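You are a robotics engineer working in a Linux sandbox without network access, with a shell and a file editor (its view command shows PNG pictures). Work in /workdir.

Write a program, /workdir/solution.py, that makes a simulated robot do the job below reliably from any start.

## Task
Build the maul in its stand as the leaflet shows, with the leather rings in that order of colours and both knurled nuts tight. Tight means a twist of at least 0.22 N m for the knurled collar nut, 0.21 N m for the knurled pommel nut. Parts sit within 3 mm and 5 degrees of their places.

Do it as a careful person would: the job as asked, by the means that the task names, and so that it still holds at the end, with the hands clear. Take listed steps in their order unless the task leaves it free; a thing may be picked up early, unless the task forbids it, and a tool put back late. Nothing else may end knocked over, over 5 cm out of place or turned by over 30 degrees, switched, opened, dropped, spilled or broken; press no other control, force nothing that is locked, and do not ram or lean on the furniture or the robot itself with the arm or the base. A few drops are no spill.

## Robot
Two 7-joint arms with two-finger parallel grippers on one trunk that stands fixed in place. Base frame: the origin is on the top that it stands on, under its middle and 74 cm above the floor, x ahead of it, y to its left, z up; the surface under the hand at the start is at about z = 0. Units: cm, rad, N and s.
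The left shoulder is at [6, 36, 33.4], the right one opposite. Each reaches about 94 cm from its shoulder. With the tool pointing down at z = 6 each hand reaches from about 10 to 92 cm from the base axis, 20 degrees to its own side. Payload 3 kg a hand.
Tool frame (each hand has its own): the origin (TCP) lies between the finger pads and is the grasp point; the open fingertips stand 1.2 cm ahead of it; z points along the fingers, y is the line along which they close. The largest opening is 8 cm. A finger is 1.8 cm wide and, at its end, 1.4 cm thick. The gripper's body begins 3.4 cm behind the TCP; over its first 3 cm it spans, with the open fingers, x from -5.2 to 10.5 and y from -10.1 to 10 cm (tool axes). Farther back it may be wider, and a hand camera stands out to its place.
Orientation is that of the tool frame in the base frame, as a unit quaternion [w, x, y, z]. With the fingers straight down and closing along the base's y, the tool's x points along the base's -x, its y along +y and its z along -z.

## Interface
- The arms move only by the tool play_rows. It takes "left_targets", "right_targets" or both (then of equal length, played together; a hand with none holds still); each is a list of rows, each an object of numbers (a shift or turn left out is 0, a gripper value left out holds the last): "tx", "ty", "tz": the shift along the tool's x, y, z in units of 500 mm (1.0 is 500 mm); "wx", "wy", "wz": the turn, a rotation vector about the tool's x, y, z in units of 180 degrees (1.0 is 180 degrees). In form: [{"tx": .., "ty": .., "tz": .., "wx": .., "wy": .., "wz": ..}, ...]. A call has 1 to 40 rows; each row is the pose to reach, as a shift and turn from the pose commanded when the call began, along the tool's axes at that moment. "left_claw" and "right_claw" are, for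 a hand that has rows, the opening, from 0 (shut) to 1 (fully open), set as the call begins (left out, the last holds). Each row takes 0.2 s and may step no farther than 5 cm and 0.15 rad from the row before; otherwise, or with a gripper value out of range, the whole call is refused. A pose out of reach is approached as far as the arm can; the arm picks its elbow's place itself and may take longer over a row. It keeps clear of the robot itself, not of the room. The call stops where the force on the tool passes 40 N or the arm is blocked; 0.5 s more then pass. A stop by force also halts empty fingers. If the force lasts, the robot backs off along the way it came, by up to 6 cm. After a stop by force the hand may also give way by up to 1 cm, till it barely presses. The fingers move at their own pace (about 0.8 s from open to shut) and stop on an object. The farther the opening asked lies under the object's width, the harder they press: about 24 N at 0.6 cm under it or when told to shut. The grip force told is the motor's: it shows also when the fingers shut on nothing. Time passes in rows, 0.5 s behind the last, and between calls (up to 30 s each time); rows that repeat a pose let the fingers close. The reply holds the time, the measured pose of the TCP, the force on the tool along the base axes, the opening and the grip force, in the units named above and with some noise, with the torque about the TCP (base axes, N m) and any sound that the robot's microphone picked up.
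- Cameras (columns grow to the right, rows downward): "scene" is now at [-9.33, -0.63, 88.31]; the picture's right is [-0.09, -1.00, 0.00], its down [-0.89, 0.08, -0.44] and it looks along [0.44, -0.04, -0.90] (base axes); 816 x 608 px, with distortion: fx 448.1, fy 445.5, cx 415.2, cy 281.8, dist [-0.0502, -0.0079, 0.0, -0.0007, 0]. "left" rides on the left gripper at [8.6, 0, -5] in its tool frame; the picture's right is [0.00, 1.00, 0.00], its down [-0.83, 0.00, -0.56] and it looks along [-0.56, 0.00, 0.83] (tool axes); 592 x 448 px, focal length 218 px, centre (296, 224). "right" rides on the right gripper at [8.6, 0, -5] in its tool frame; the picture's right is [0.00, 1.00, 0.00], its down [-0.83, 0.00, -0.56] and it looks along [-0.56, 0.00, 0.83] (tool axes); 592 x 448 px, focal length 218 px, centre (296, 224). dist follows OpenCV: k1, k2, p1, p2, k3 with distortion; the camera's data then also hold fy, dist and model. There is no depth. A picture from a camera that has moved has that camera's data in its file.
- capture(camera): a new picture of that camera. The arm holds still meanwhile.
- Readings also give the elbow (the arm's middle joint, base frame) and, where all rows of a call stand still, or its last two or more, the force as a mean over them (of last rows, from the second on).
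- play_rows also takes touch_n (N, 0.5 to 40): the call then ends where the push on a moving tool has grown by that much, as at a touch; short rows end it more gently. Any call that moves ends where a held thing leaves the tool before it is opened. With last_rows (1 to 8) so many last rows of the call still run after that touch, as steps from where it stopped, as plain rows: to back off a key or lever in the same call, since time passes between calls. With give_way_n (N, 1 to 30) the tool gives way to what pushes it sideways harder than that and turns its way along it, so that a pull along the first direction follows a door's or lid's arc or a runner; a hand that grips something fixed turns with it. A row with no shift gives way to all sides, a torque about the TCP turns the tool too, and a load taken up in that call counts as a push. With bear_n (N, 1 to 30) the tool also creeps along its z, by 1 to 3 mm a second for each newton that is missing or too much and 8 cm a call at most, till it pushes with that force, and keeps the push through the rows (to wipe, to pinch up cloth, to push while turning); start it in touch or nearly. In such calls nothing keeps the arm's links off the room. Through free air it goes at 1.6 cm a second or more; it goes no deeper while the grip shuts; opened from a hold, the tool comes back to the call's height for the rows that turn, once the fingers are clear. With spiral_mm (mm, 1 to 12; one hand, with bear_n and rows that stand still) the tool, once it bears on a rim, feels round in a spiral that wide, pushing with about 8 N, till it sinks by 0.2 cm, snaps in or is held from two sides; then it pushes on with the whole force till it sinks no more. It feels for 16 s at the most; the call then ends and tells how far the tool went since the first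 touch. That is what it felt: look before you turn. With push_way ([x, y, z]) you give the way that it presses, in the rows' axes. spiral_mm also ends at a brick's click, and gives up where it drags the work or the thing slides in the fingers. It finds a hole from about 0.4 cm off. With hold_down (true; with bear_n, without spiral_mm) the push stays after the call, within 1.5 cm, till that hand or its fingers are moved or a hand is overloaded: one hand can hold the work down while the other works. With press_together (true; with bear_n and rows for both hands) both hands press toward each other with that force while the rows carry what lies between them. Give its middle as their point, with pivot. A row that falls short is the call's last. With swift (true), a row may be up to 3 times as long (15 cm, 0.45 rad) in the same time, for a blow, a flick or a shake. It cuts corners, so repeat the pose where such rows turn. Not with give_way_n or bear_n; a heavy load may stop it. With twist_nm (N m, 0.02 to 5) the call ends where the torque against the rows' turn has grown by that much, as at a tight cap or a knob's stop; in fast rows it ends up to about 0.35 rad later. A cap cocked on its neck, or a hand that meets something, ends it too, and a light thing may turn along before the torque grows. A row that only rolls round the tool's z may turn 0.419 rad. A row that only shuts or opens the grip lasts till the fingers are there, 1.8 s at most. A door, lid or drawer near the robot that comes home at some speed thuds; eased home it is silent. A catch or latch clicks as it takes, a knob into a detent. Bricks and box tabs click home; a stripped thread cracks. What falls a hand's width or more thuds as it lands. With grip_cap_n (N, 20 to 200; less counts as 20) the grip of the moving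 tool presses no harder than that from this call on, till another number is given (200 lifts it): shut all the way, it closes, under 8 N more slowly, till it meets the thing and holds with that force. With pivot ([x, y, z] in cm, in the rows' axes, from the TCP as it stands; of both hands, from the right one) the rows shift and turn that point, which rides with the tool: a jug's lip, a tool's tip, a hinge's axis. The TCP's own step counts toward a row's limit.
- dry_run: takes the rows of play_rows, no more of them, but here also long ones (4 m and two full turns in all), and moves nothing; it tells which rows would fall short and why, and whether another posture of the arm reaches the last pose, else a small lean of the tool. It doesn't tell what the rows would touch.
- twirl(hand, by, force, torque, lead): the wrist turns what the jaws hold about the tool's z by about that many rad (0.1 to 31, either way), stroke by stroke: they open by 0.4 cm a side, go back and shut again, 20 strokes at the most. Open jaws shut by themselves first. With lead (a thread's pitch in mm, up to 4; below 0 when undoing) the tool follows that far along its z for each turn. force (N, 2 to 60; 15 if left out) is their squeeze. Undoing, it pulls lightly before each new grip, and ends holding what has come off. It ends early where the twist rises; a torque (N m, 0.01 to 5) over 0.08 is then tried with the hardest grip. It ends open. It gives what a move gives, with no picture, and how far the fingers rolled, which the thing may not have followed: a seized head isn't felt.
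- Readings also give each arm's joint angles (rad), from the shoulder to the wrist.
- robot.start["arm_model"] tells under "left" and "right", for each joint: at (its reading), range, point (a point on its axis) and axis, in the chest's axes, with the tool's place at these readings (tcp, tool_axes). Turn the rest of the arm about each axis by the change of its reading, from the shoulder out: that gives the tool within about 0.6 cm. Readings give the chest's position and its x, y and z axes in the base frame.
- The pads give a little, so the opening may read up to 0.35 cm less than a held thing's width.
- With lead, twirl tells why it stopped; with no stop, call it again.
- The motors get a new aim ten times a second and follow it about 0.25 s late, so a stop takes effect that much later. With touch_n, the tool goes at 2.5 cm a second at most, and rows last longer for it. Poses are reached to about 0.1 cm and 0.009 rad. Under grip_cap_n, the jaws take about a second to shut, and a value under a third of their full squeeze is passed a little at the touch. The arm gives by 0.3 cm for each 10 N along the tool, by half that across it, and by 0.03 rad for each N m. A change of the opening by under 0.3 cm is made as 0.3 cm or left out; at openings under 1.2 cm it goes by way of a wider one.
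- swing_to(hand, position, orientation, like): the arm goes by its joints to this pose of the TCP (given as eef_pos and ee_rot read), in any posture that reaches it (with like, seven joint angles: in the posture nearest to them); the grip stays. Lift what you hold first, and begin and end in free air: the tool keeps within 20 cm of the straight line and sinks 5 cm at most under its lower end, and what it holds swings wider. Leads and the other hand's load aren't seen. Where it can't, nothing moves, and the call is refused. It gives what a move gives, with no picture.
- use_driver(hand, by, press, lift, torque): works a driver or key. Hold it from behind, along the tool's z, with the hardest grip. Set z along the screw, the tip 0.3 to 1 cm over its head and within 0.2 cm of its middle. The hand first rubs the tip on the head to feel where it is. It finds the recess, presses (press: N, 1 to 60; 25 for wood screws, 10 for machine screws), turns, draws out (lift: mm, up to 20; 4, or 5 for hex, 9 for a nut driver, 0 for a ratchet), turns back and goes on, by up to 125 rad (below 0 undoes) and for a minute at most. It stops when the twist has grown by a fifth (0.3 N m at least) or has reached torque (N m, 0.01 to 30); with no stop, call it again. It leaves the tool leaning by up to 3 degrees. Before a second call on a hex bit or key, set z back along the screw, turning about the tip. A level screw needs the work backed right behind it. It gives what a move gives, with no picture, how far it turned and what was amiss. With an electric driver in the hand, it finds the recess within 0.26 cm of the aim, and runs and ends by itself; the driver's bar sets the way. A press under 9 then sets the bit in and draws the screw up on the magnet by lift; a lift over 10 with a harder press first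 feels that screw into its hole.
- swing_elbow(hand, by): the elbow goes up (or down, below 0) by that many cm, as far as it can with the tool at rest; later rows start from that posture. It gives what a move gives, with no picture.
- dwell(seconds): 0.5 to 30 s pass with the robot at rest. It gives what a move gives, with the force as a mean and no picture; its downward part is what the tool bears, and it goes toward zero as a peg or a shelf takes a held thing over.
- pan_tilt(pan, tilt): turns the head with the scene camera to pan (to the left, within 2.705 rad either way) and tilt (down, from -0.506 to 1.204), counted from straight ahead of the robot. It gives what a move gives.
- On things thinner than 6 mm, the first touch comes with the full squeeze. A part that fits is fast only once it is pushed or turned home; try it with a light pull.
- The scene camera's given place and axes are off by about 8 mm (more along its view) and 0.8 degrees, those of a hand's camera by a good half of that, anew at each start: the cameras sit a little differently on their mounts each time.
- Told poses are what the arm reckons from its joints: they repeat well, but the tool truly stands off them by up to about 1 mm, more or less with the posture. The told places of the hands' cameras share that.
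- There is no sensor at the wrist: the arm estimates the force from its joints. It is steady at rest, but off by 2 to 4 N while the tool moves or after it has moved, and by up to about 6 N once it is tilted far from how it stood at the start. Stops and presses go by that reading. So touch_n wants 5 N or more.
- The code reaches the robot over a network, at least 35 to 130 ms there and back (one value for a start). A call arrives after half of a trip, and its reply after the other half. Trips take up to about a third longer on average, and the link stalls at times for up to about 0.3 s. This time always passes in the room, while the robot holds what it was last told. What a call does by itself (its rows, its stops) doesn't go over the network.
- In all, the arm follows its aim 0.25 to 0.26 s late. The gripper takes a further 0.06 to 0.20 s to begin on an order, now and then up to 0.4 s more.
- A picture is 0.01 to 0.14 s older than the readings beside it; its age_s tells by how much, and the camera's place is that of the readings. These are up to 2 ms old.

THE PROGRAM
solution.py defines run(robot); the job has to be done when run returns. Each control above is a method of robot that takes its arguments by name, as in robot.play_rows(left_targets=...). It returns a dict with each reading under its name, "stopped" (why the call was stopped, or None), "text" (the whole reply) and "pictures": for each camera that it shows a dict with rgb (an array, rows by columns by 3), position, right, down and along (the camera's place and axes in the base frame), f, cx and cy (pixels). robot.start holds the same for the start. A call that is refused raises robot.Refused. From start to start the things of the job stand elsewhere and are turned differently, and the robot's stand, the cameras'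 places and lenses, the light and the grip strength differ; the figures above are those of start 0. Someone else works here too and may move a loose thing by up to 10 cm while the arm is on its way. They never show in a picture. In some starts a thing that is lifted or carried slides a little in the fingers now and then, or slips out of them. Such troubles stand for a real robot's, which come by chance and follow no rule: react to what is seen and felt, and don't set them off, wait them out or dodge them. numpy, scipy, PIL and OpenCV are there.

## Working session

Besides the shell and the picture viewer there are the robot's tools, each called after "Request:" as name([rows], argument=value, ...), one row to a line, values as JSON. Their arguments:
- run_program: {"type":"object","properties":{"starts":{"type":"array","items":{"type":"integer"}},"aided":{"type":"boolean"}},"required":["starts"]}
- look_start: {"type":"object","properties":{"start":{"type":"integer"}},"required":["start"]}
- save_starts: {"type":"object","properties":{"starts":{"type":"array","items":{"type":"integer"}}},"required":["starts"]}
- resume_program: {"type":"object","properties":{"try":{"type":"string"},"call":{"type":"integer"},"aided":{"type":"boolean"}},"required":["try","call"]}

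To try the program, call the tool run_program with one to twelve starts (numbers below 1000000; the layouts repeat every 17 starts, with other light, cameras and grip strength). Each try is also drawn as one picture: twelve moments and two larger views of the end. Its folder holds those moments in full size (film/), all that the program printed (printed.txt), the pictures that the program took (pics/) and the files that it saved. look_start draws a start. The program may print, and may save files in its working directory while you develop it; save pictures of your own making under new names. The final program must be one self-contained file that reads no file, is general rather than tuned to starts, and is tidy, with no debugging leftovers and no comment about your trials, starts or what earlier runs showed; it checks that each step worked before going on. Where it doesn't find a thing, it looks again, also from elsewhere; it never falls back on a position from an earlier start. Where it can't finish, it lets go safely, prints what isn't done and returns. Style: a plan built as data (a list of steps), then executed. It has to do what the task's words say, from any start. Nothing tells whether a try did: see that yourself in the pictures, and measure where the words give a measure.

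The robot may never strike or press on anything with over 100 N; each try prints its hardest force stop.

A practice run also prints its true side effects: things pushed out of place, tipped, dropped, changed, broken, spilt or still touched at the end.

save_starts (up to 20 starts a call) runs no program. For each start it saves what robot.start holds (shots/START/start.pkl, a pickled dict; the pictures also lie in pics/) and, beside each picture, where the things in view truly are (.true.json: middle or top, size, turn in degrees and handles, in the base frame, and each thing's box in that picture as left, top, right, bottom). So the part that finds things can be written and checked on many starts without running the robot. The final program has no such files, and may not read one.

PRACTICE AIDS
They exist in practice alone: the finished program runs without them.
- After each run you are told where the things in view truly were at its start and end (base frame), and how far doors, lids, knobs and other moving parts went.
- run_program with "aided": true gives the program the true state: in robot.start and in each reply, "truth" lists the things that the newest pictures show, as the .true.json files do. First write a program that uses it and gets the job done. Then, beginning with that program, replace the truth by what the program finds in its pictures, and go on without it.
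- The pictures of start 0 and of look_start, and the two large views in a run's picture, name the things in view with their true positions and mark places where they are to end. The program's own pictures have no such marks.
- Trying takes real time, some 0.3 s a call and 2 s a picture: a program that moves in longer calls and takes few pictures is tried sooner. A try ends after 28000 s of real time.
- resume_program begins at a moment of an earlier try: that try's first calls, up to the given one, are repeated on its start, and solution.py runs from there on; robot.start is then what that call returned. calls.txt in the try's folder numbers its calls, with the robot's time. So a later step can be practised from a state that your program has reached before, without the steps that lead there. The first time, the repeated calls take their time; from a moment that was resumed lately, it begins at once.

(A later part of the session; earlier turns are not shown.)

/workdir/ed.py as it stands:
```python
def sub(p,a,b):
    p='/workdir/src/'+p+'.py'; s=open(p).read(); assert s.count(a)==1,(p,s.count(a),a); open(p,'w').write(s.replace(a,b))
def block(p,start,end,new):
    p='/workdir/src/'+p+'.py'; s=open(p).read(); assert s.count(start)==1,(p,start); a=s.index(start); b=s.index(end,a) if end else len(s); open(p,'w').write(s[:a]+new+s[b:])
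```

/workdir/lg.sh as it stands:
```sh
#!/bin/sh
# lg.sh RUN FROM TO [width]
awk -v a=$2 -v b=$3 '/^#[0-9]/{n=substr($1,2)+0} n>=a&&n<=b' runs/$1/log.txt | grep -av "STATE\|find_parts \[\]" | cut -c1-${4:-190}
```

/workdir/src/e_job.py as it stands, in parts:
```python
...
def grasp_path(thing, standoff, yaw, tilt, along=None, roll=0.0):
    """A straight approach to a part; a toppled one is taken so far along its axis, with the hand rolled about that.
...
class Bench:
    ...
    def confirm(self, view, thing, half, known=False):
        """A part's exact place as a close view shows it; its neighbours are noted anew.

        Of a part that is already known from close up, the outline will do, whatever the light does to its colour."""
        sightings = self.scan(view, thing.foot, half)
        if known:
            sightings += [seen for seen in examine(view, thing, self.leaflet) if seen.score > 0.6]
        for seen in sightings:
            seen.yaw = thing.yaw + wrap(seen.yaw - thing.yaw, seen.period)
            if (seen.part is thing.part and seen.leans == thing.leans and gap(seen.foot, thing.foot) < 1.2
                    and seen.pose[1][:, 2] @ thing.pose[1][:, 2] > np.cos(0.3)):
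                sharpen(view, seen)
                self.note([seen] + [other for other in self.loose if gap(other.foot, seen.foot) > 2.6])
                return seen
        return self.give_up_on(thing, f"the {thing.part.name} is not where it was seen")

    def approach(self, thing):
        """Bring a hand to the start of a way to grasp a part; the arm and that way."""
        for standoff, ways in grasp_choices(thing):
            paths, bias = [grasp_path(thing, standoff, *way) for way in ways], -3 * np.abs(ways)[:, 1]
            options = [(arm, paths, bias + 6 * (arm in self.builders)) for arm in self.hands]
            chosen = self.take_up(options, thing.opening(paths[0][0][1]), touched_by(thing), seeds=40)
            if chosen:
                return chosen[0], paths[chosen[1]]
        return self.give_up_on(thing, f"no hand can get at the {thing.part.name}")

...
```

Request:
run_program(starts=[0,1,4,5,7,8,11,12,13,14,15,16], aided=true)

```text
start 0: the program crashed; ended at 1344 s after 390 calls; force stops 0; side effects: none; picture: runs/083_start0/film.png
truly, at the start (base frame, cm): maul core middle [30.3, 16.9, 10.2], turned 70.0 degrees; wide brass washer middle [44.1, -8.5, 0.4], turned 63.0 degrees; nylon head middle [38.2, 22.6, 3.0], turned -61.0 degrees; black leather ring middle [14.9, -12.7, 0.5], turned 159.0 degrees; cream leather ring middle [24.5, 0.2, 0.5], turned 126.0 degrees; brown leather ring middle [26.0, 10.8, 0.5], turned 7.0 degrees; brown leather ring middle [19.3, -28.4, 0.5], turned 69.0 degrees; red leather ring middle [23.0, -15.9, 0.5], turned 45.0 degrees; brown leather ring middle [44.2, -22.1, 0.5], turned 121.0 degrees; brown leather ring middle [52.0, -22.7, 0.5], turned 121.0 degrees; cream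 leather ring middle [31.1, -23.6, 0.5], turned -59.0 degrees; black leather ring middle [42.9, -33.8, 0.5], turned -157.0 degrees; butt plate middle [17.6, 13.6, 0.4], turned 105.0 degrees; knurled collar nut middle [35.1, -7.6, 0.8], turned 37.0 degrees; knurled pommel nut middle [43.4, 10.4, 1.1], turned 75.0 degrees; maul leaflet middle [60.4, 4.5, 13.3], turned -90.0 degrees
truly, at the end (base frame, cm): maul core middle [36.0, 4.5, 11.4], turned -91.0 degrees; wide brass washer middle [44.1, -8.5, 0.4], turned 63.0 degrees; nylon head middle [41.7, 14.0, 2.6], turned 154.0 degrees; black leather ring middle [14.9, -12.7, 0.5], turned 159.0 degrees; cream leather ring middle [24.5, 0.2, 0.5], turned 126.0 degrees; brown leather ring middle [26.0, 10.8, 0.5], turned 7.0 degrees; brown leather ring middle [19.3, -28.4, 0.5], turned 69.0 degrees; red leather ring middle [23.0, -15.9, 0.5], turned 45.0 degrees; brown leather ring middle [44.2, -22.1, 0.5], turned 121.0 degrees; brown leather ring middle [52.0, -22.7, 0.5], turned 121.0 degrees; cream leather ring middle [31.1, -23.6, 0.5], turned -59.0 degrees; black leather ring middle [42.9, -33.8, 0.5], turned -157.0 degrees; butt plate middle [17.6, 13.6, 0.4], turned 105.0 degrees; knurled collar nut middle [35.1, -7.6, 0.8], turned 37.0 degrees; knurled pommel nut middle [39.0, -15.7, 1.1], turned -180.0 degrees; maul leaflet middle [61.0, 4.5, 13.3], turned -90.0 degrees
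Traceback (most recent call last):
  File "solution.py", line 1991, in run
    why,ok=_attempt(job,lambda:job.fetch(part))
           ~~~~~~~~^^^^^^^^^^^^^^^^^^^^^^^^^^^^
  File "solution.py", line 1943, in _attempt
    job.recover(); f(); return why,True
                   ~^^
  File "solution.py", line 1991, in <lambda>
    why,ok=_attempt(job,lambda:job.fetch(part))
                               ~~~~~~~~~^^^^^^
  File "solution.py", line 1593, in fetch
    if not (self.pick(self.bench.locate(part)) or self.pick(self.put_down())):
            ~~~~~~~~~^^^^^^^^^^^^^^^^^^^^^^^^^
  File "solution.py", line 1527, in pick
    self.arm, path = arm, path = bench.approach(thing)
                                 ~~~~~~~~~~~~~~^^^^^^^
  File "solution.py", line 1416, in approach
    paths, bias = [grasp_path(thing, standoff, *way) for way in ways], -3 * np.abs(ways)[:, 1]
                                                                            ~~~~~~^^^^^^
ValueError: setting an array element with a sequence. The requested array has an inhomogeneous shape after 1 dimensions. The detected shape was (96,) + inhomogeneous part.

start 1: the program ran to its end; ended at 1530 s after 675 calls; force stops 1, the hardest at 40 N; side effects: maul head was dropped, not set down; maul collar was dropped, not set down; picture: runs/083_start1/film.png
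truly, at the start (base frame, cm): maul core middle [59.9, 31.3, 10.2], turned -16.0 degrees; wide brass washer middle [42.9, 25.7, 0.4], turned 9.0 degrees; nylon head middle [14.1, 20.8, 3.0], turned 160.0 degrees; black leather ring middle [26.9, 2.3, 0.5], turned 98.0 degrees; cream leather ring middle [27.4, 31.3, 0.5], turned -12.0 degrees; brown leather ring middle [31.0, -24.6, 0.5], turned 38.0 degrees; brown leather ring middle [26.9, -13.1, 0.5], turned 7.0 degrees; red leather ring middle [9.8, -21.8, 0.5], turned 72.0 degrees; brown leather ring middle [44.0, 0.7, 0.5], turned -72.0 degrees; brown leather ring middle [36.7, -7.0, 0.5], turned 100.0 degrees; cream leather ring middle [16.4, 7.3, 0.5], turned 80.0 degrees; black leather ring middle [41.2, -23.3, 0.5], turned 101.0 degrees; butt plate middle [28.1, 15.9, 0.4], turned 44.0 degrees; knurled collar nut middle [29.4, 24.6, 0.8], turned 118.0 degrees; knurled pommel nut middle [34.8, 16.3, 1.1], turned -174.0 degrees; maul leaflet middle [61.0, -0.6, 13.3], turned -92.0 degrees
truly, at the end (base frame, cm): maul core middle [36.0, 4.5, 11.4], turned -90.0 degrees; wide brass washer middle [42.9, 25.7, 0.4], turned 9.0 degrees; nylon head middle [43.0, 16.6, 3.0], turned 47.0 degrees; black leather ring middle [26.9, 2.3, 0.5], turned 98.0 degrees; cream leather ring middle [27.4, 31.3, 0.5], turned -12.0 degrees; brown leather ring middle [31.0, -24.6, 0.5], turned 38.0 degrees; brown leather ring middle [26.9, -13.1, 0.5], turned 7.0 degrees; red leather ring middle [38.9, -15.4, 0.5], turned 41.0 degrees; brown leather ring middle [44.9, -4.5, 0.5], turned 130.0 degrees; brown leather ring middle [36.0, -12.6, 0.5], turned 49.0 degrees; cream leather ring middle [16.4, 7.3, 0.5], turned 80.0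 degrees; black leather ring middle [41.2, -23.3, 0.5], turned 101.0 degrees; butt plate middle [19.0, 0.6, 0.4], turned -30.0 degrees; knurled collar nut middle [36.5, -9.3, 1.3], turned 114.0 degrees; knurled pommel nut middle [34.8, 16.2, 1.1], turned -174.0 degrees
calls 675

start 4: the program crashed; ended at 851 s after 375 calls; force stops 0; side effects: none; picture: runs/083_start4/film.png
truly, at the start (base frame, cm): maul core middle [37.3, 19.5, 10.2], turned -43.0 degrees; wide brass washer middle [27.7, -14.3, 0.4], turned -155.0 degrees; nylon head middle [24.0, 28.9, 3.0], turned -92.0 degrees; black leather ring middle [42.9, 0.9, 0.5], turned 95.0 degrees; cream leather ring middle [17.6, -16.7, 0.5], turned -14.0 degrees; brown leather ring middle [36.1, -10.3, 0.5], turned -82.0 degrees; brown leather ring middle [37.0, -3.5, 0.5], turned 8.0 degrees; red leather ring middle [24.6, 0.2, 0.5], turned -109.0 degrees; brown leather ring middle [34.6, -20.5, 0.5], turned 169.0 degrees; brown leather ring middle [36.3, -33.2, 0.5], turned -179.0 degrees; cream leather ring middle [45.0, -9.0, 0.5], turned 25.0 degrees; black leather ring middle [40.3, -27.8, 0.5], turned 176.0 degrees; butt plate middle [45.5, 29.2, 0.4], turned 20.0 degrees; knurled collar nut middle [23.3, 13.5, 0.8], turned -74.0 degrees; knurled pommel nut middle [39.4, 30.4, 1.1], turned -118.0 degrees; maul leaflet middle [59.0, -5.0, 13.3], turned -89.0 degrees
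truly, at the end (base frame, cm): maul core middle [36.0, 4.5, 11.4], turned -30.0 degrees; wide brass washer middle [27.7, -14.3, 0.4], turned -155.0 degrees; nylon head middle [21.7, 7.1, 2.6], turned -155.0 degrees; black leather ring middle [44.2, -19.4, 0.5], turned 112.0 degrees; cream leather ring middle [17.6, -16.7, 0.5], turned -14.0 degrees; brown leather ring middle [37.0, -7.8, 0.5], turned -77.0 degrees; brown leather ring middle [2.9, 22.4, 0.5], turned -25.0 degrees; red leather ring middle [24.6, 9.2, 0.5], turned -93.0 degrees; brown leather ring middle [25.9, -29.4, 0.5], turned 175.0 degrees; brown leather ring middle [36.3, -33.2, 0.5], turned -179.0 degrees; cream leather ring middle [45.0, -9.0, 0.5], turned 25.0 degrees; black leather ring middle [40.3, -27.8, 0.5], turned 176.0 degrees; butt plate middle [45.5, 29.2, 0.4], turned 20.0 degrees; knurled collar nut middle [23.3, 13.6, 0.8], turned -74.0 degrees; knurled pommel nut middle [39.4, 30.4, 1.1], turned -118.0 degrees
Traceback (most recent call last):
  File "solution.py", line 1991, in run
    why,ok=_attempt(job,lambda:job.fetch(part))
           ~~~~~~~~^^^^^^^^^^^^^^^^^^^^^^^^^^^^
  File "solution.py", line 1943, in _attempt
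    job.recover(); f(); return why,True
                   ~^^
  File "solution.py", line 1991, in <lambda>
    why,ok=_attempt(job,lambda:job.fetch(part))
                               ~~~~~~~~~^^^^^^
  File "solution.py", line 1593, in fetch
    if not (self.pick(self.bench.locate(part)) or self.pick(self.put_down())):
            ~~~~~~~~~^^^^^^^^^^^^^^^^^^^^^^^^^
  File "solution.py", line 1527, in pick
    self.arm, path = arm, path = bench.approach(thing)
                                 ~~~~~~~~~~~~~~^^^^^^^
  File "solution.py", line 1416, in approach
    paths, bias = [grasp_path(thing, standoff, *way) for way in ways], -3 * np.abs(ways)[:, 1]
                                                                            ~~~~~~^^^^^^
ValueError: setting an array element with a sequence. The requested array has an inhomogeneous shape after 1 dimensions. The detected shape was (96,) + inhomogeneous part.

start 5: the program crashed; ended at 1422 s after 354 calls; force stops 0; side effects: none; picture: runs/083_start5/film.png
truly, at the start (base frame, cm): maul core middle [32.1, 26.7, 10.2], turned -22.0 degrees; wide brass washer middle [41.1, 31.3, 0.4], turned 178.0 degrees; nylon head middle [36.9, 16.3, 3.0], turned -54.0 degrees; black leather ring middle [25.7, -32.3, 0.5], turned -27.0 degrees; cream leather ring middle [23.1, 0.3, 0.5], turned -66.0 degrees; brown leather ring middle [28.5, -23.4, 0.5], turned -74.0 degrees; brown leather ring middle [39.7, -19.5, 0.5], turned 178.0 degrees; red leather ring middle [47.4, -31.0, 0.5], turned 44.0 degrees; brown leather ring middle [15.2, -8.0, 0.5], turned 152.0 degrees; brown leather ring middle [29.2, 17.6, 0.5], turned -50.0 degrees; cream leather ring middle [38.7, -12.4, 0.5], turned -123.0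 degrees; black leather ring middle [45.4, -1.0, 0.5], turned -141.0 degrees; butt plate middle [26.6, -10.2, 0.4], turned -128.0 degrees; knurled collar nut middle [38.9, 23.9, 0.8], turned 103.0 degrees; knurled pommel nut middle [43.0, 6.3, 1.1], turned -91.0 degrees; maul leaflet middle [61.2, 1.0, 13.3], turned -88.0 degrees
truly, at the end (base frame, cm): maul core middle [47.4, 2.2, 1.1], turned -5.0 degrees; wide brass washer middle [41.1, 31.3, 0.4], turned 178.0 degrees; nylon head middle [26.9, 6.8, 2.5], turned -3.0 degrees; black leather ring middle [25.7, -32.3, 0.5], turned -27.0 degrees; cream leather ring middle [11.4, 14.4, 0.5], turned 36.0 degrees; brown leather ring middle [28.5, -23.4, 0.5], turned -74.0 degrees; brown leather ring middle [39.7, -19.5, 0.5], turned 178.0 degrees; red leather ring middle [47.4, -31.0, 0.5], turned 44.0 degrees; brown leather ring middle [15.2, -8.0, 0.5], turned 152.0 degrees; brown leather ring middle [29.2, 17.6, 0.5], turned -50.0 degrees; cream leather ring middle [38.7, -12.4, 0.5], turned -123.0 degrees; black leather ring middle [45.0, -0.9, 0.5], turned -133.0 degrees; butt plate middle [26.6, -10.2, 0.4], turned -128.0 degrees; knurled collar nut middle [38.9, 23.9, 0.8], turned 103.0 degrees; knurled pommel nut middle [23.2, 8.4, 1.1], turned 90.0 degrees
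Traceback (most recent call last):
  File "solution.py", line 1991, in run
    why,ok=_attempt(job,lambda:job.fetch(part))
           ~~~~~~~~^^^^^^^^^^^^^^^^^^^^^^^^^^^^
  File "solution.py", line 1943, in _attempt
    job.recover(); f(); return why,True
                   ~^^
  File "solution.py", line 1991, in <lambda>
    why,ok=_attempt(job,lambda:job.fetch(part))
                               ~~~~~~~~~^^^^^^
  File "solution.py", line 1593, in fetch
    if not (self.pick(self.bench.locate(part)) or self.pick(self.put_down())):
            ~~~~~~~~~^^^^^^^^^^^^^^^^^^^^^^^^^
  File "solution.py", line 1527, in pick
    self.arm, path = arm, path = bench.approach(thing)
                                 ~~~~~~~~~~~~~~^^^^^^^
  File "solution.py", line 1416, in approach
    paths, bias = [grasp_path(thing, standoff, *way) for way in ways], -3 * np.abs(ways)[:, 1]
                                                                            ~~~~~~^^^^^^
ValueError: setting an array element with a sequence. The requested array has an inhomogeneous shape after 1 dimensions. The detected shape was (96,) + inhomogeneous part.

start 7: the program crashed; ended at 1802 s after 365 calls; force stops 0; side effects: none; picture: runs/083_start7/film.png
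truly, at the start (base frame, cm): maul core middle [38.1, 32.3, 10.2], turned -179.0 degrees; wide brass washer middle [43.7, 3.0, 0.4], turned -160.0 degrees; nylon head middle [31.9, 23.4, 3.0], turned 40.0 degrees; black leather ring middle [23.6, 13.4, 0.5], turned 14.0 degrees; cream leather ring middle [19.2, 21.5, 0.5], turned 10.0 degrees; brown leather ring middle [56.8, -28.5, 0.5], turned -153.0 degrees; brown leather ring middle [35.0, -6.7, 0.5], turned -113.0 degrees; red leather ring middle [26.5, 5.8, 0.5], turned -19.0 degrees; brown leather ring middle [26.4, -4.4, 0.5], turned -171.0 degrees; brown leather ring middle [43.2, -8.6, 0.5], turned -16.0 degrees; cream leather ring middle [23.1, -18.8, 0.5], turned -20.0 degrees; black leather ring middle [36.8, -21.7, 0.5], turned -62.0 degrees; butt plate middle [43.9, 39.0, 0.4], turned -118.0 degrees; knurled collar nut middle [43.7, 25.5, 0.8], turned -91.0 degrees; knurled pommel nut middle [46.9, 32.4, 1.1], turned -121.0 degrees; maul leaflet middle [59.5, 7.0, 13.3], turned -91.0 degrees
truly, at the end (base frame, cm): maul core middle [45.7, 20.5, 1.1], turned 176.0 degrees; wide brass washer middle [43.7, 3.0, 0.4], turned -160.0 degrees; nylon head middle [41.3, 1.8, 3.3], turned -10.0 degrees; black leather ring middle [23.6, 13.4, 0.5], turned 14.0 degrees; cream leather ring middle [19.2, 21.5, 0.5], turned 10.0 degrees; brown leather ring middle [56.8, -28.5, 0.5], turned -153.0 degrees; brown leather ring middle [35.0, -6.7, 0.5], turned -113.0 degrees; red leather ring middle [26.5, 5.8, 0.5], turned -19.0 degrees; brown leather ring middle [26.4, -4.4, 0.5], turned -171.0 degrees; brown leather ring middle [43.2, -8.6, 0.5], turned -16.0 degrees; cream leather ring middle [23.1, -18.8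, 0.5], turned -20.0 degrees; black leather ring middle [36.8, -21.7, 0.5], turned -62.0 degrees; butt plate middle [43.9, 39.0, 0.4], turned -118.0 degrees; knurled collar nut middle [43.7, 25.5, 0.8], turned -91.0 degrees; knurled pommel nut middle [46.9, 32.7, 1.1], turned -121.0 degrees; maul leaflet middle [59.8, 7.1, 13.3], turned -91.0 degrees
Traceback (most recent call last):
  File "solution.py", line 1991, in run
    why,ok=_attempt(job,lambda:job.fetch(part))
           ~~~~~~~~^^^^^^^^^^^^^^^^^^^^^^^^^^^^
  File "solution.py", line 1943, in _attempt
    job.recover(); f(); return why,True
                   ~^^
  File "solution.py", line 1991, in <lambda>
    why,ok=_attempt(job,lambda:job.fetch(part))
                               ~~~~~~~~~^^^^^^
  File "solution.py", line 1593, in fetch
    if not (self.pick(self.bench.locate(part)) or self.pick(self.put_down())):
            ~~~~~~~~~^^^^^^^^^^^^^^^^^^^^^^^^^
  File "solution.py", line 1527, in pick
    self.arm, path = arm, path = bench.approach(thing)
                                 ~~~~~~~~~~~~~~^^^^^^^
  File "solution.py", line 1416, in approach
    paths, bias = [grasp_path(thing, standoff, *way) for way in ways], -3 * np.abs(ways)[:, 1]
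                                                                            ~~~~~~^^^^^^
ValueError: setting an array element with a sequence. The requested array has an inhomogeneous shape after 1 dimensions. The detected shape was (96,) + inhomogeneous part.

start 8: the program crashed; ended at 604 s after 288 calls; force stops 0; side effects: none; picture: runs/083_start8/film.png
truly, at the start (base frame, cm): maul core middle [45.2, 13.8, 10.2], turned 28.0 degrees; wide brass washer middle [19.1, 2.8, 0.4], turned 34.0 degrees; nylon head middle [35.4, 44.3, 3.0], turned 147.0 degrees; black leather ring middle [43.5, 3.7, 0.5], turned -161.0 degrees; cream leather ring middle [27.0, 11.3, 0.5], turned -168.0 degrees; brown leather ring middle [32.6, -15.4, 0.5], turned -40.0 degrees; brown leather ring middle [30.2, 4.5, 0.5], turned 15.0 degrees; red leather ring middle [30.8, -27.0, 0.5], turned 11.0 degrees; brown leather ring middle [28.8, -8.6, 0.5], turned 136.0 degrees; brown leather ring middle [53.9, -25.1, 0.5], turned 58.0 degrees; cream leather ring middle [41.7, -16.4, 0.5], turned -81.0 degrees; black leather ring middle [40.5, -6.9, 0.5], turned -122.0 degrees; butt plate middle [19.6, 23.4, 0.4], turned 148.0 degrees; knurled collar nut middle [42.9, 21.7, 0.8], turned 12.0 degrees; knurled pommel nut middle [16.0, 12.2, 1.1], turned -154.0 degrees; maul leaflet middle [60.4, 9.7, 13.3], turned -89.0 degrees
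truly, at the end (base frame, cm): wide brass washer middle [19.1, 2.8, 0.4], turned 34.0 degrees; nylon head middle [12.2, 25.2, 2.5], turned -60.0 degrees; brown leather ring middle [32.6, -15.4, 0.5], turned -40.0 degrees; red leather ring middle [30.8, -27.0, 0.5], turned 11.0 degrees; brown leather ring middle [28.8, -8.6, 0.5], turned 136.0 degrees; butt plate middle [15.2, 30.1, 0.4], turned 143.0 degrees
Traceback (most recent call last):
  File "solution.py", line 1991, in run
    why,ok=_attempt(job,lambda:job.fetch(part))
           ~~~~~~~~^^^^^^^^^^^^^^^^^^^^^^^^^^^^
  File "solution.py", line 1943, in _attempt
    job.recover(); f(); return why,True
                   ~^^
  File "solution.py", line 1991, in <lambda>
    why,ok=_attempt(job,lambda:job.fetch(part))
                               ~~~~~~~~~^^^^^^
  File "solution.py", line 1593, in fetch
    if not (self.pick(self.bench.locate(part)) or self.pick(self.put_down())):
            ~~~~~~~~~^^^^^^^^^^^^^^^^^^^^^^^^^
  File "solution.py", line 1527, in pick
    self.arm, path = arm, path = bench.approach(thing)
                                 ~~~~~~~~~~~~~~^^^^^^^
  File "solution.py", line 1416, in approach
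    paths, bias = [grasp_path(thing, standoff, *way) for way in ways], -3 * np.abs(ways)[:, 1]
                                                                            ~~~~~~^^^^^^
ValueError: setting an array element with a sequence. The requested array has an inhomogeneous shape after 1 dimensions. The detected shape was (96,) + inhomogeneous part.

start 11: the program crashed; ended at 678 s after 297 calls; force stops 0; side effects: none; picture: runs/083_start11/film.png
truly, at the start (base frame, cm): maul core middle [30.7, 21.3, 10.2], turned -36.0 degrees; wide brass washer middle [44.7, 37.9, 0.4], turned 90.0 degrees; nylon head middle [45.1, 24.7, 3.0], turned 16.0 degrees; black leather ring middle [27.4, -8.9, 0.5], turned -93.0 degrees; cream leather ring middle [17.7, 27.6, 0.5], turned -14.0 degrees; brown leather ring middle [36.8, -15.9, 0.5], turned 160.0 degrees; brown leather ring middle [13.2, -5.0, 0.5], turned -31.0 degrees; red leather ring middle [24.6, 9.8, 0.5], turned 42.0 degrees; brown leather ring middle [36.7, 18.9, 0.5], turned -90.0 degrees; brown leather ring middle [15.6, -19.8, 0.5], turned 10.0 degrees; cream leather ring middle [33.1, -3.1, 0.5], turned -14.0 degrees; black leather ring middle [43.7, -7.9, 0.5], turned -6.0 degrees; butt plate middle [38.0, 36.9, 0.4], turned -33.0 degrees; knurled collar nut middle [44.3, 13.6, 0.8], turned 31.0 degrees; knurled pommel nut middle [21.2, -4.0, 1.1], turned -138.0 degrees; maul leaflet middle [60.5, 16.2, 13.3], turned -90.0 degrees
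truly, at the end (base frame, cm): maul core middle [36.0, 9.5, 11.4], turned -151.0 degrees; wide brass washer middle [44.7, 37.9, 0.4], turned 90.0 degrees; nylon head middle [27.7, -16.5, 2.6], turned -52.0 degrees; black leather ring middle [31.7, -8.3, 0.5], turned -99.0 degrees; cream leather ring middle [17.7, 27.6, 0.5], turned -14.0 degrees; brown leather ring middle [36.8, -15.9, 0.5], turned 160.0 degrees; brown leather ring middle [13.2, -5.0, 0.5], turned -31.0 degrees; red leather ring middle [24.6, 9.8, 0.5], turned 42.0 degrees; brown leather ring middle [27.2, 1.5, 0.5], turned -15.0 degrees; brown leather ring middle [15.6, -19.8, 0.5], turned 10.0 degrees; cream leather ring middle [33.1, -3.1, 0.5], turned -14.0 degrees; black leather ring middle [43.7, -7.9, 0.5], turned -6.0 degrees; butt plate middle [38.0, 36.9, 0.4], turned -33.0 degrees; knurled collar nut middle [44.3, 13.6, 0.8], turned 31.0 degrees; knurled pommel nut middle [21.2, -4.0, 1.1], turned -138.0 degrees; maul leaflet middle [60.5, 16.2, 13.3], turned -90.0 degrees
Traceback (most recent call last):
  File "solution.py", line 1991, in run
    why,ok=_attempt(job,lambda:job.fetch(part))
           ~~~~~~~~^^^^^^^^^^^^^^^^^^^^^^^^^^^^
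  File "solution.py", line 1943, in _attempt
    job.recover(); f(); return why,True
                   ~^^
  File "solution.py", line 1991, in <lambda>
    why,ok=_attempt(job,lambda:job.fetch(part))
                               ~~~~~~~~~^^^^^^
  File "solution.py", line 1593, in fetch
    if not (self.pick(self.bench.locate(part)) or self.pick(self.put_down())):
            ~~~~~~~~~^^^^^^^^^^^^^^^^^^^^^^^^^
  File "solution.py", line 1527, in pick
    self.arm, path = arm, path = bench.approach(thing)
                                 ~~~~~~~~~~~~~~^^^^^^^
  File "solution.py", line 1416, in approach
    paths, bias = [grasp_path(thing, standoff, *way) for way in ways], -3 * np.abs(ways)[:, 1]
                                                                            ~~~~~~^^^^^^
ValueError: setting an array element with a sequence. The requested array has an inhomogeneous shape after 1 dimensions. The detected shape was (96,) + inhomogeneous part.

start 12: the program crashed; ended at 1655 s after 363 calls; force stops 0; side effects: none; picture: runs/083_start12/film.png
truly, at the start (base frame, cm): maul core middle [34.5, 27.0, 10.2], turned -167.0 degrees; wide brass washer middle [27.3, 11.7, 0.4], turned -77.0 degrees; nylon head middle [39.2, 45.7, 3.0], turned -146.0 degrees; black leather ring middle [22.3, 24.4, 0.5], turned -170.0 degrees; cream leather ring middle [17.6, 7.7, 0.5], turned -69.0 degrees; brown leather ring middle [44.8, 13.7, 0.5], turned -34.0 degrees; brown leather ring middle [42.1, -22.7, 0.5], turned 68.0 degrees; red leather ring middle [35.6, -18.3, 0.5], turned 147.0 degrees; brown leather ring middle [44.0, 25.5, 0.5], turned -79.0 degrees; brown leather ring middle [34.8, 3.3, 0.5], turned -111.0 degrees; cream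 leather ring middle [22.9, -10.9, 0.5], turned 32.0 degrees; black leather ring middle [38.6, -6.4, 0.5], turned 171.0 degrees; butt plate middle [28.5, 4.0, 0.4], turned 137.0 degrees; knurled collar nut middle [28.3, 19.1, 0.8], turned 168.0 degrees; maul leaflet middle [58.8, 18.1, 13.3], turned -90.0 degrees; blank spacer middle [35.0, -33.5, 1.1], turned -90.0 degrees
truly, at the end (base frame, cm): maul core middle [46.1, 2.6, 1.1], turned -165.0 degrees; wide brass washer middle [27.3, 11.7, 0.4], turned -77.0 degrees; nylon head middle [46.8, 39.2, 2.6], turned 156.0 degrees; black leather ring middle [22.3, 24.4, 0.5], turned -170.0 degrees; cream leather ring middle [17.6, 7.7, 0.5], turned -69.0 degrees; brown leather ring middle [43.0, 2.4, 0.5], turned -64.0 degrees; brown leather ring middle [42.1, -22.7, 0.5], turned 68.0 degrees; red leather ring middle [35.6, -18.3, 0.5], turned 147.0 degrees; brown leather ring middle [43.9, 28.3, 0.5], turned -63.0 degrees; brown leather ring middle [34.8, 3.3, 0.5], turned -111.0 degrees; cream leather ring middle [22.9, -10.9, 0.5], turned 32.0 degrees; black leather ring middle [38.6, -6.4, 0.5], turned 171.0 degrees; butt plate middle [28.5, 4.0, 0.4], turned 137.0 degrees; knurled collar nut middle [28.3, 19.1, 0.8], turned 168.0 degrees; knurled pommel nut middle [22.5, 42.2, 1.1], turned 120.0 degrees; maul leaflet middle [59.1, 18.1, 13.3], turned -90.0 degrees
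Traceback (most recent call last):
  File "solution.py", line 1991, in run
    why,ok=_attempt(job,lambda:job.fetch(part))
           ~~~~~~~~^^^^^^^^^^^^^^^^^^^^^^^^^^^^
  File "solution.py", line 1943, in _attempt
    job.recover(); f(); return why,True
                   ~^^
  File "solution.py", line 1991, in <lambda>
    why,ok=_attempt(job,lambda:job.fetch(part))
                               ~~~~~~~~~^^^^^^
  File "solution.py", line 1593, in fetch
    if not (self.pick(self.bench.locate(part)) or self.pick(self.put_down())):
            ~~~~~~~~~^^^^^^^^^^^^^^^^^^^^^^^^^
  File "solution.py", line 1527, in pick
    self.arm, path = arm, path = bench.approach(thing)
                                 ~~~~~~~~~~~~~~^^^^^^^
  File "solution.py", line 1416, in approach
    paths, bias = [grasp_path(thing, standoff, *way) for way in ways], -3 * np.abs(ways)[:, 1]
                                                                            ~~~~~~^^^^^^
ValueError: setting an array element with a sequence. The requested array has an inhomogeneous shape after 1 dimensions. The detected shape was (96,) + inhomogeneous part.

start 13: the program ran to its end; ended at 1410 s after 675 calls; force stops 0; side effects: maul collar was dropped, not set down; maul pommel was dropped, not set down; maul head was dropped, not set down; picture: runs/083_start13/film.png
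truly, at the start (base frame, cm): maul core middle [37.0, 26.2, 10.2], turned 7.0 degrees; wide brass washer middle [44.9, 21.1, 0.4], turned -127.0 degrees; nylon head middle [30.8, 37.4, 3.0], turned 87.0 degrees; black leather ring middle [30.5, -11.7, 0.5], turned 30.0 degrees; cream leather ring middle [20.7, 11.0, 0.5], turned 89.0 degrees; brown leather ring middle [40.1, -14.4, 0.5], turned -7.0 degrees; brown leather ring middle [36.0, -21.1, 0.5], turned -59.0 degrees; red leather ring middle [36.5, 15.0, 0.5], turned -42.0 degrees; brown leather ring middle [16.7, -4.2, 0.5], turned -60.0 degrees; brown leather ring middle [55.2, -26.8, 0.5], turned 163.0 degrees; cream leather ring middle [44.8, -5.9, 0.5], turned 107.0 degrees; black leather ring middle [24.4, -11.9, 0.5], turned -55.0 degrees; butt plate middle [27.1, 5.6, 0.4], turned 13.0 degrees; knurled collar nut middle [14.2, 7.4, 0.8], turned -67.0 degrees; knurled pommel nut middle [47.9, 10.3, 1.1], turned -163.0 degrees; maul leaflet middle [61.2, 2.7, 13.3], turned -90.0 degrees
truly, at the end (base frame, cm): maul core middle [36.0, 4.5, 11.4], turned 150.0 degrees; wide brass washer middle [44.9, 21.1, 0.4], turned -127.0 degrees; nylon head middle [26.9, -3.6, 3.0], turned -121.0 degrees; black leather ring middle [24.7, -10.8, 0.5], turned 35.0 degrees; cream leather ring middle [20.7, 11.0, 0.5], turned 89.0 degrees; brown leather ring middle [28.3, -10.8, 0.5], turned 24.0 degrees; brown leather ring middle [36.0, -21.1, 0.5], turned -59.0 degrees; red leather ring middle [35.0, 16.3, 0.5], turned 94.0 degrees; brown leather ring middle [16.7, -4.2, 0.5], turned -60.0 degrees; brown leather ring middle [35.1, -10.0, 0.5], turned -142.0 degrees; cream leather ring middle [31.5, -10.0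, 0.5], turned 161.0 degrees; black leather ring middle [21.9, -12.2, 0.5], turned -60.0 degrees; butt plate middle [27.2, 5.5, 0.4], turned 16.0 degrees; knurled collar nut middle [43.0, 32.3, 0.8], turned -68.0 degrees; knurled pommel nut middle [33.4, -7.6, 1.4], turned -122.0 degrees
calls 675

start 14: the program ran to its end; ended at 1431 s after 676 calls; force stops 0; side effects: maul pommel was dropped, not set down; maul washer was dropped, not set down; maul head was dropped, not set down; picture: runs/083_start14/film.png
truly, at the start (base frame, cm): maul core middle [23.8, 37.4, 10.2], turned 91.0 degrees; wide brass washer middle [40.2, -9.0, 0.4], turned -29.0 degrees; nylon head middle [25.2, 24.6, 3.0], turned -99.0 degrees; black leather ring middle [50.6, -19.0, 0.5], turned 123.0 degrees; cream leather ring middle [13.0, 15.6, 0.5], turned 136.0 degrees; brown leather ring middle [27.2, -12.5, 0.5], turned 123.0 degrees; brown leather ring middle [20.3, -4.1, 0.5], turned 14.0 degrees; red leather ring middle [9.3, 2.2, 0.5], turned -147.0 degrees; brown leather ring middle [20.6, 12.8, 0.5], turned -115.0 degrees; brown leather ring middle [35.6, -2.2, 0.5], turned -164.0 degrees; cream leather ring middle [35.1, -19.0, 0.5], turned 80.0 degrees; black leather ring middle [16.2, -14.2, 0.5], turned 106.0 degrees; butt plate middle [35.8, 37.5, 0.4], turned -129.0 degrees; knurled collar nut middle [36.9, 29.4, 0.8], turned 134.0 degrees; knurled pommel nut middle [37.7, 3.3, 1.1], turned -87.0 degrees; maul leaflet middle [55.5, 6.9, 13.3], turned -88.0 degrees
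truly, at the end (base frame, cm): 
calls 675

start 15: the program ran to its end; ended at 3616 s after 785 calls; force stops 0; side effects: none; picture: runs/083_start15/film.png
truly, at the start (base frame, cm): maul core middle [51.3, 42.7, 10.2], turned 137.0 degrees; wide brass washer middle [33.6, 29.6, 0.4], turned 159.0 degrees; nylon head middle [41.0, 39.5, 3.0], turned -56.0 degrees; black leather ring middle [48.2, -28.4, 0.5], turned -9.0 degrees; cream leather ring middle [28.1, 13.2, 0.5], turned 6.0 degrees; brown leather ring middle [39.3, -1.1, 0.5], turned -1.0 degrees; brown leather ring middle [17.8, 5.7, 0.5], turned -98.0 degrees; red leather ring middle [31.1, -9.4, 0.5], turned -123.0 degrees; brown leather ring middle [45.3, 9.1, 0.5], turned -109.0 degrees; brown leather ring middle [42.0, -8.4, 0.5], turned -74.0 degrees; cream leather ring middle [39.2, -16.2, 0.5], turned 3.0 degrees; black leather ring middle [32.9, -18.4, 0.5], turned 121.0 degrees; butt plate middle [33.4, 19.4, 0.4], turned 163.0 degrees; knurled collar nut middle [21.5, 22.0, 0.8], turned -149.0 degrees; knurled pommel nut middle [23.9, 38.6, 1.1], turned -78.0 degrees; maul leaflet middle [60.7, 10.4, 13.3], turned -89.0 degrees
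truly, at the end (base frame, cm): maul core middle [50.2, 30.4, 1.1], turned -12.0 degrees; wide brass washer middle [42.9, 29.4, 0.4], turned 53.0 degrees; nylon head middle [45.9, -20.2, 2.6], turned 15.0 degrees; black leather ring middle [48.5, -29.7, 0.5], turned -8.0 degrees; cream leather ring middle [28.1, 13.2, 0.5], turned 6.0 degrees; brown leather ring middle [39.3, -1.1, 0.5], turned -1.0 degrees; brown leather ring middle [17.8, 5.7, 0.5], turned -98.0 degrees; red leather ring middle [35.0, -5.7, 1.5], turned -140.0 degrees; brown leather ring middle [45.3, 9.1, 0.5], turned -109.0 degrees; brown leather ring middle [35.0, -6.1, 0.5], turned -121.0 degrees; cream leather ring middle [39.2, -16.2, 0.5], turned 3.0 degrees; black leather ring middle [32.9, -18.4, 0.5], turned 121.0 degrees; butt plate middle [33.4, 19.4, 0.4], turned 163.0 degrees; knurled collar nut middle [21.5, 22.0, 0.8], turned -149.0 degrees; knurled pommel nut middle [27.0, -2.5, 1.1], turned 174.0 degrees
calls 785

start 16: the program ran to its end; ended at 2157 s after 1024 calls; force stops 0; side effects: maul ring4 on the floor; maul pommel on the floor; maul collar was dropped, not set down; maul pommel was dropped, not set down; maul head was dropped, not set down; picture: runs/083_start16/film.png
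truly, at the start (base frame, cm): maul core middle [25.0, 52.8, 10.2], turned -45.0 degrees; wide brass washer middle [35.3, 70.4, 0.4], turned 66.0 degrees; nylon head middle [10.7, 63.7, 3.0], turned -74.0 degrees; black leather ring middle [39.4, 23.4, 0.5], turned 54.0 degrees; cream leather ring middle [37.9, 6.4, 0.5], turned 169.0 degrees; brown leather ring middle [27.2, 39.6, 0.5], turned -50.0 degrees; brown leather ring middle [41.9, 17.0, 0.5], turned -24.0 degrees; red leather ring middle [18.8, 48.1, 0.5], turned 73.0 degrees; brown leather ring middle [41.7, 50.8, 0.5], turned -127.0 degrees; brown leather ring middle [30.5, 28.3, 0.5], turned -105.0 degrees; cream leather ring middle [57.6, 14.8, 0.5], turned -126.0 degrees; black leather ring middle [13.6, 19.4, 0.5], turned 3.0 degrees; butt plate middle [38.5, 60.5, 0.4], turned 2.0 degrees; knurled collar nut middle [39.4, 32.7, 0.8], turned -146.0 degrees; knurled pommel nut middle [42.8, 70.7, 1.1], turned 150.0 degrees; letter m type middle [43.0, -9.5, 1.3], turned -90.0 degrees
truly, at the end (base frame, cm): maul core middle [36.0, 44.5, 11.4], turned -150.0 degrees; wide brass washer middle [35.3, 70.4, 0.4], turned 66.0 degrees; nylon head middle [26.9, 68.5, 3.0], turned -52.0 degrees; black leather ring middle [34.4, 34.2, 0.5], turned 56.0 degrees; cream leather ring middle [37.9, 6.4, 0.5], turned 169.0 degrees; brown leather ring middle [24.4, 15.1, 0.5], turned -24.0 degrees; brown leather ring middle [39.8, 29.0, 0.5], turned -97.0 degrees; brown leather ring middle [34.6, 66.1, 0.5], turned -114.0 degrees; brown leather ring middle [29.5, 18.7, 0.5], turned -24.0 degrees; cream leather ring middle [57.6, 14.8, 0.5], turned -126.0 degrees; black leather ring middle [13.6, 19.4,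 0.5], turned 3.0 degrees; butt plate middle [38.5, 60.5, 0.4], turned 2.0 degrees; knurled collar nut middle [30.9, 56.8, 0.8], turned 149.0 degrees; knurled pommel nut middle [-49.1, 4.5, -72.9], turned -57.0 degrees; name stamp leaflet middle [60.4, -29.5, 13.3], turned -90.0 degrees
calls 963
```

```bash
cd /workdir && python3 - <<'EOF'
from ed import *
sub('e_job','''            paths, bias = [grasp_path(thing, standoff, *way) for way in ways], -3 * np.abs(ways)[:, 1]
''','''            paths, bias = [grasp_path(thing, standoff, *way) for way in ways], -3 * np.abs([way[1] for way in ways])
''')
EOF
grep -a TRIAL runs/083_start*/log.txt | sed 's/runs.083_start//; s/.log.txt:TRIAL//; s/is not where it was seen/NW/g; s/no hand can get at/NH/g; s/the //g' | cut -c1-170
```

```text
0 114 core any true ([51.3, 6.3, 8.1], 48) rel [15.4, 1.8, 8.1] leaf 0.2 OK 3 ['no core is to be seen', 'core NW', 'fingers met something on their way to th']
0 271 core stand true ([29.2, -3.2, 10.2], 0) rel [-6.7, -7.7, 10.2] leaf -21.9 OK 0 []
1 84 core any true ([44.1, 9.0, 1.1], 94) rel [8.3, 4.4, 1.1] leaf -7.3 OK 0 []
1 128 core leaf true ([29.1, -6.7, 1.1], 94) rel [-6.7, -11.3, 1.1] leaf -22.3 OK 0 []
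1 231 nylon leaf true ([41.7, 7.9, 2.6], 90) rel [5.9, 3.3, 2.6] leaf -9.7 OK 0 []
1 278 nylon part true ([35.6, 21.6, 3.0], 0) rel [-0.2, 17.0, 3.0] leaf -15.8 OK 0 []
1 303 nylon stand true ([46.0, -0.9, 2.6], 90) rel [10.2, -5.5, 2.6] leaf -5.4 OK 0 []
1 417 red l leaf true ([41.8, 2.6, 0.5], 0) rel [6.0, -2.0, 0.5] leaf -9.6 OK 0 []
1 466 colla stand true ([36.5, -9.3, 1.3], 17) rel [0.7, -13.9, 1.3] leaf -14.9 FAIL 7 ['no collar nut is to be seen', 'collar nut NW']
1 610 butt  part true ([45.2, -4.3, 1.4], 0) rel [9.4, -8.9, 1.4] leaf -6.2 OK 1 ['butt plate NW']
11 123 core any true ([29.1, -5.5, 1.1], 94) rel [-6.9, -15.0, 1.1] leaf -22.1 OK 0 []
11 182 core any true ([28.5, 17.4, 10.2], 0) rel [-7.5, 7.9, 10.2] leaf -22.7 OK 0 []
12 111 core any true ([46.4, 2.8, 1.1], 94) rel [10.3, -11.7, 1.1] leaf -3.3 FAIL 7 ['no core is to be seen', 'NH core', 'core NW']
12 245 nylon stand true ([40.5, 23.5, 2.5], 90) rel [4.4, 9.0, 2.5] leaf -9.2 OK 0 []
13 88 core any true ([42.5, 0.1, 10.2], 0) rel [6.6, -4.4, 10.2] leaf -9.4 OK 1 ['core has slipped out of fingers']
13 132 core any true ([28.5, 11.4, 1.1], 94) rel [-7.4, 6.9, 1.1] leaf -23.4 OK 0 []
13 222 nylon stand true ([42.9, -12.8, 2.5], 90) rel [7.0, -17.3, 2.5] leaf -9.0 OK 0 []
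13 274 nylon part true ([44.1, -16.0, 2.5], 90) rel [8.2, -20.5, 2.5] leaf -7.8 OK 0 []
13 324 nylon leaf true ([38.6, 12.9, 2.6], 90) rel [2.7, 8.4, 2.6] leaf -13.3 OK 0 []
13 404 pomme leaf true ([32.5, -11.6, 1.1], 180) rel [-3.4, -16.1, 1.1] leaf -19.4 FAIL 7 ['pommel nut NW']
13 585 red l stand true unseen rel  leaf  OK 0 []
13 637 colla part true ([55.3, -24.9, 0.8], 0) rel [19.4, -29.4, 0.8] leaf 3.4 OK 0 []
14 115 core any true ([20.5, 21.0, 1.1], 94) rel [-10.5, 11.5, 1.1] leaf -25.7 OK 0 []
14 167 core any true ([16.5, 2.2, 10.2], 0) rel [-14.5, -7.3, 10.2] leaf -29.7 OK 0 []
14 239 nylon part true ([3.8, -8.1, 2.6], 90) rel [-27.2, -17.6, 2.6] leaf -42.4 OK 1 ['nylon head NW']
14 296 nylon stand true ([44.4, -9.2, 2.6], 90) rel [13.4, -18.7, 2.6] leaf -1.8 OK 1 ['nylon head NW']
14 384 nylon leaf true ([43.4, 2.5, 2.6], 90) rel [12.4, -7.0, 2.6] leaf -2.8 OK 1 ['nylon head NW']
14 497 red l leaf true unseen rel  leaf  OK 0 []
14 551 pomme stand true unseen rel  leaf  OK 0 []
14 610 brass part true unseen rel  leaf  OK 0 []
15 112 core any true ([23.5, 7.0, 10.2], 0) rel [-12.4, -2.5, 10.2] leaf -28.0 OK 0 []
15 137 core stand true ([50.2, 30.4, 1.1], 94) rel [14.3, 20.9, 1.1] leaf -1.3 FAIL 7 ['no core is to be seen', 'NH core', 'core NW']
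15 371 nylon part true ([45.9, -20.2, 2.6], 90) rel [10.0, -29.7, 2.6] leaf -5.6 FAIL 7 ['NH nylon head', 'no nylon head is to be seen', 'nylon head NW']
15 565 pomme leaf true ([22.1, -3.0, 1.1], 0) rel [-13.8, -12.5, 1.1] leaf -29.4 OK 0 []
15 619 brass stand true ([42.8, 16.2, 0.4], 0) rel [6.9, 6.7, 0.4] leaf -8.7 OK 0 []
15 675 red l part true ([41.5, -8.3, 1.5], 0) rel [5.6, -17.8, 1.5] leaf -10.0 FAIL 7 ['no red leather ring is to be seen', 'red leather ring is not where it was see']
16 148 core any true ([24.2, 52.0, 10.2], 0) rel [-11.8, 7.4, 10.2] leaf -23.4 OK 0 []
16 195 core any true ([26.3, 38.8, 10.2], 0) rel [-9.7, -5.8, 10.2] leaf -21.3 OK 0 []
16 313 nylon part true ([28.3, 16.7, 2.5], 90) rel [-7.7, -27.9, 2.5] leaf -19.3 OK 0 []
16 359 nylon stand true ([3.6, 50.8, 3.0], 0) rel [-32.4, 6.2, 3.0] leaf -44.0 OK 2 ['NH nylon head']
16 409 nylon leaf true ([43.0, 33.6, 2.6], 90) rel [7.0, -11.0, 2.6] leaf -4.6 OK 2 ['nylon head has not met bench', 'nylon head NW']
16 558 red l leaf true ([-84.8, 263.3, -73.5], 0) rel [-120.8, 218.7, -73.5] leaf -132.4 FAIL 7 ['no red leather ring is to be seen']
16 776 pomme stand true ([-49.1, 4.5, -72.9], 0) rel [-85.1, -40.1, -72.9] leaf -96.7 FAIL 7 ['no pommel nut is to be seen', 'pommel nut NW']
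16 930 colla part true ([31.1, 61.1, 0.8], 0) rel [-4.9, 16.5, 0.8] leaf -16.5 OK 0 []
4 137 core any true ([38.5, -5.3, 10.2], 0) rel [2.4, -9.7, 10.2] leaf -11.2 OK 0 []
4 161 core leaf true ([21.9, -0.1, 1.1], 94) rel [-14.2, -4.5, 1.1] leaf -27.8 OK 0 []
4 259 nylon part true ([40.8, -20.2, 2.6], 90) rel [4.7, -24.6, 2.6] leaf -8.9 OK 1 ['nylon head has slipped out of finger']
5 162 core any true ([47.4, 2.2, 1.1], 94) rel [11.4, -2.3, 1.1] leaf -4.6 FAIL 7 ['no core is to be seen', 'NH core']
7 110 core any true ([45.7, 20.5, 1.1], 94) rel [9.8, 16.1, 1.1] leaf -4.6 FAIL 7 ['no core is to be seen', 'NH core', 'core NW']
8 85 core any true ([43.6, 30.6, 1.1], 94) rel [7.5, 21.1, 1.1] leaf -7.7 OK 0 []
8 132 core leaf true ([45.9, -3.6, 10.2], 0) rel [9.8, -13.1, 10.2] leaf -5.4 OK 0 []
8 213 nylon part true ([34.1, 25.1, 2.6], 90) rel [-2.0, 15.6, 2.6] leaf -17.2 OK 0 []
```

```bash
cd /workdir && for s in 0 4 8 11; do echo == $s; grep -a "find_parts\|retry\|sharpen" runs/083_start$s/log.txt | tail -3 | cut -c1-330; done
```

```text
== 0
#385 find_parts []
#388 find_parts [('nylon', [41.6, 14.0], 0.86, 1.12, 1.6)]
#390 find_parts [('nylon', [41.7, 14.0], 0.84, 1.12, 1.6), ('nylon', [54.4, 8.1], 0.59, 1.55, 1.6)]
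== 4
#373 find_parts [('nylon', [21.8, 7.0], 0.81, 2.0, 1.6), ('nylon', [50.5, 13.0], 0.62, 0.03, np.float64(1.0)), ('nylon', [50.9, -7.5], 0.56, 0.02, np.float64(1.0))]
#373 retry: no hand can get at the nylon head
#375 find_parts [('nylon', [21.8, 7.0], 0.81, 2.0, 1.6), ('nylon', [50.5, 13.0], 0.62, 0.03, np.float64(1.0)), ('nylon', [51.0, 4.6], 0.58, 1.56, 1.6), ('nylon', [50.9, -7.4], 0.55, 0.02, np.float64(1.0))]
== 8
#252 find_parts [('nylon', [43.2, 29.5], 0.87, 0.0, 0.0)]
#252 sharpen nylon head [43.2  29.49  0.  ] -0.0 0.87 fall 0.0 TRUE [43.2, 29.5, 3.0] yaw -159.0 tilt 0 z [0.0, 6.0]
#269 find_parts [('nylon', [12.4, 25.2], 0.7, 0.52, 1.6), ('nylon', [51.2, 27.5], 0.58, 0.01, np.float64(1.0))]
== 11
#283 find_parts []
#292 find_parts [('nylon', [27.7, -16.6], 0.74, 0.67, 1.6)]
#295 find_parts [('nylon', [53.9, 30.5], 0.63, -0.0, 1.6), ('nylon', [53.8, 22.6], 0.63, 0.0, 1.6)]
```

```bash
cd /workdir && ./lg.sh 083_start4 310 376 210 | tail -32
```

```text
#314 find_parts [('nylon', [33.0, 14.5], 0.75, 0.06, 1.6), ('nylon', [51.4, 5.2], 0.57, 1.51, 1.6), ('nylon', [51.1, 11.2], 0.52, 1.38, 1.6)]
#314 sharpen nylon head [33.04 14.5   0.  ] 4.0 0.75 fall 1.57 TRUE [32.9, 14.5, 2.6] yaw -87.0 tilt 90 z [-0.7, 6.0]
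#317 find_parts [('nylon', [33.0, 14.5], 0.67, 0.05, 1.6)]
#317 sharpen nylon head [33.  14.5  0. ] 4.0 0.67 fall 1.57 TRUE [32.9, 14.5, 2.6] yaw -87.0 tilt 90 z [-0.7, 6.0]
#322 ODD [('nylon head', [32.9, 14.4, 2.6], 90)]
#322 find_held nylon head foot [36.08 14.72  2.62] intool [-4.14  0.03  2.79] lean [51.8  0. ] yaw 4.1 TRUE [32.9, 14.4, 2.6] yaw -86.0 tilt 90 z [-0.8, 5.9]
#324 ODD [('nylon head', [29.4, 14.2, 9.8], 90)]
#324 find_held nylon head foot [32.59 14.44  9.84] intool [-4.15 -0.    2.76] lean [51.9  0. ] yaw 1.4 TRUE [29.4, 14.2, 9.8] yaw -86.0 tilt 90 z [6.4, 13.1]
#328 ODD [('nylon head', [39.3, 16.3, 15.3], 179)]
#328 find_held nylon head foot [39.2  16.33 12.99] intool [-3.32  0.01  2.41] lean [51.7  0. ] yaw -15.3 TRUE [39.3, 16.3, 15.3] yaw 145.0 tilt 179 z [12.2, 18.4]
#330 691.0 play_ r [38.55, 16.6, 4.82] F [-0.4, -0.7, 0.9] w 5.08 stopped in row 14 (right hand): the force on the tool changed by as much as was asked; the commanded pose now lies on the row's line, as far alo
#337 find_parts [('nylon', [39.2, 16.4], 0.88, 0.0, 0.0), ('nylon', [51.0, 11.4], 0.5, 1.59, 1.6)]
#337 sharpen nylon head [39.19 16.41  0.  ] -0.0 0.88 fall 0.0 
#340 find_parts [('nylon', [39.2, 16.4], 0.84, 0.0, 0.0)]
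#340 sharpen nylon head [39.19 16.43  0.  ] -0.0 0.84 fall 0.0 
#345 ODD [('nylon head', [39.3, 16.4, 3.0], 180)]
#345 find_held nylon head foot [39.25 16.37 -0.  ] intool [0.07 0.02 5.2 ] lean [ 0.3 -0.2] yaw -0.0 TRUE [39.3, 16.4, 3.0] yaw 145.0 tilt 180 z [0.0, 6.0]
TRIAL 259 nylon part true ([40.8, -20.2, 2.6], 90) rel [4.7, -24.6, 2.6] leaf -8.9 OK 1 ['the nylon head has slipped out of the finger']
#348 729.3 play_ r [30.58, 9.11, 28.66] F [-1.5, 1.0, -1.9] w 6.61 heard: thud
#355 ODD [('nylon head', [21.7, 7.1, 2.6], 90)]
#355 find_parts [('nylon', [21.8, 7.0], 0.81, 2.0, 1.6), ('nylon', [50.8, -1.4], 0.58, 0.02, np.float64(1.0)), ('nylon', [50.9, 11.3], 0.56, 1.62, 1.6), ('nylon', [50.9, -7.4], 0.55, 0.02, np.float64(1.0))]
#362 retry: the nylon head is not where it was seen
#369 find_parts [('nylon', [21.8, 7.0], 0.81, 2.0, 1.6), ('nylon', [50.5, 13.0], 0.62, 0.03, np.float64(1.0)), ('nylon', [50.8, -1.4], 0.59, 0.02, np.float64(1.0)), ('nylon', [50.9, -7.4], 0.56, 0.02, np.float6
#369 retry: no hand can get at the nylon head
#371 find_parts [('nylon', [21.8, 7.0], 0.81, 2.0, 1.6), ('nylon', [50.5, 13.0], 0.62, 0.02, np.float64(1.0)), ('nylon', [50.8, -1.4], 0.59, 0.02, np.float64(1.0)), ('nylon', [50.9, -7.4], 0.55, 0.02, np.float6
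#371 retry: no hand can get at the nylon head
#373 find_parts [('nylon', [21.8, 7.0], 0.81, 2.0, 1.6), ('nylon', [50.5, 13.0], 0.62, 0.03, np.float64(1.0)), ('nylon', [50.9, -7.5], 0.56, 0.02, np.float64(1.0))]
#373 retry: no hand can get at the nylon head
#375 find_parts [('nylon', [21.8, 7.0], 0.81, 2.0, 1.6), ('nylon', [50.5, 13.0], 0.62, 0.03, np.float64(1.0)), ('nylon', [51.0, 4.6], 0.58, 1.56, 1.6), ('nylon', [50.9, -7.4], 0.55, 0.02, np.float64(1.0))]
```

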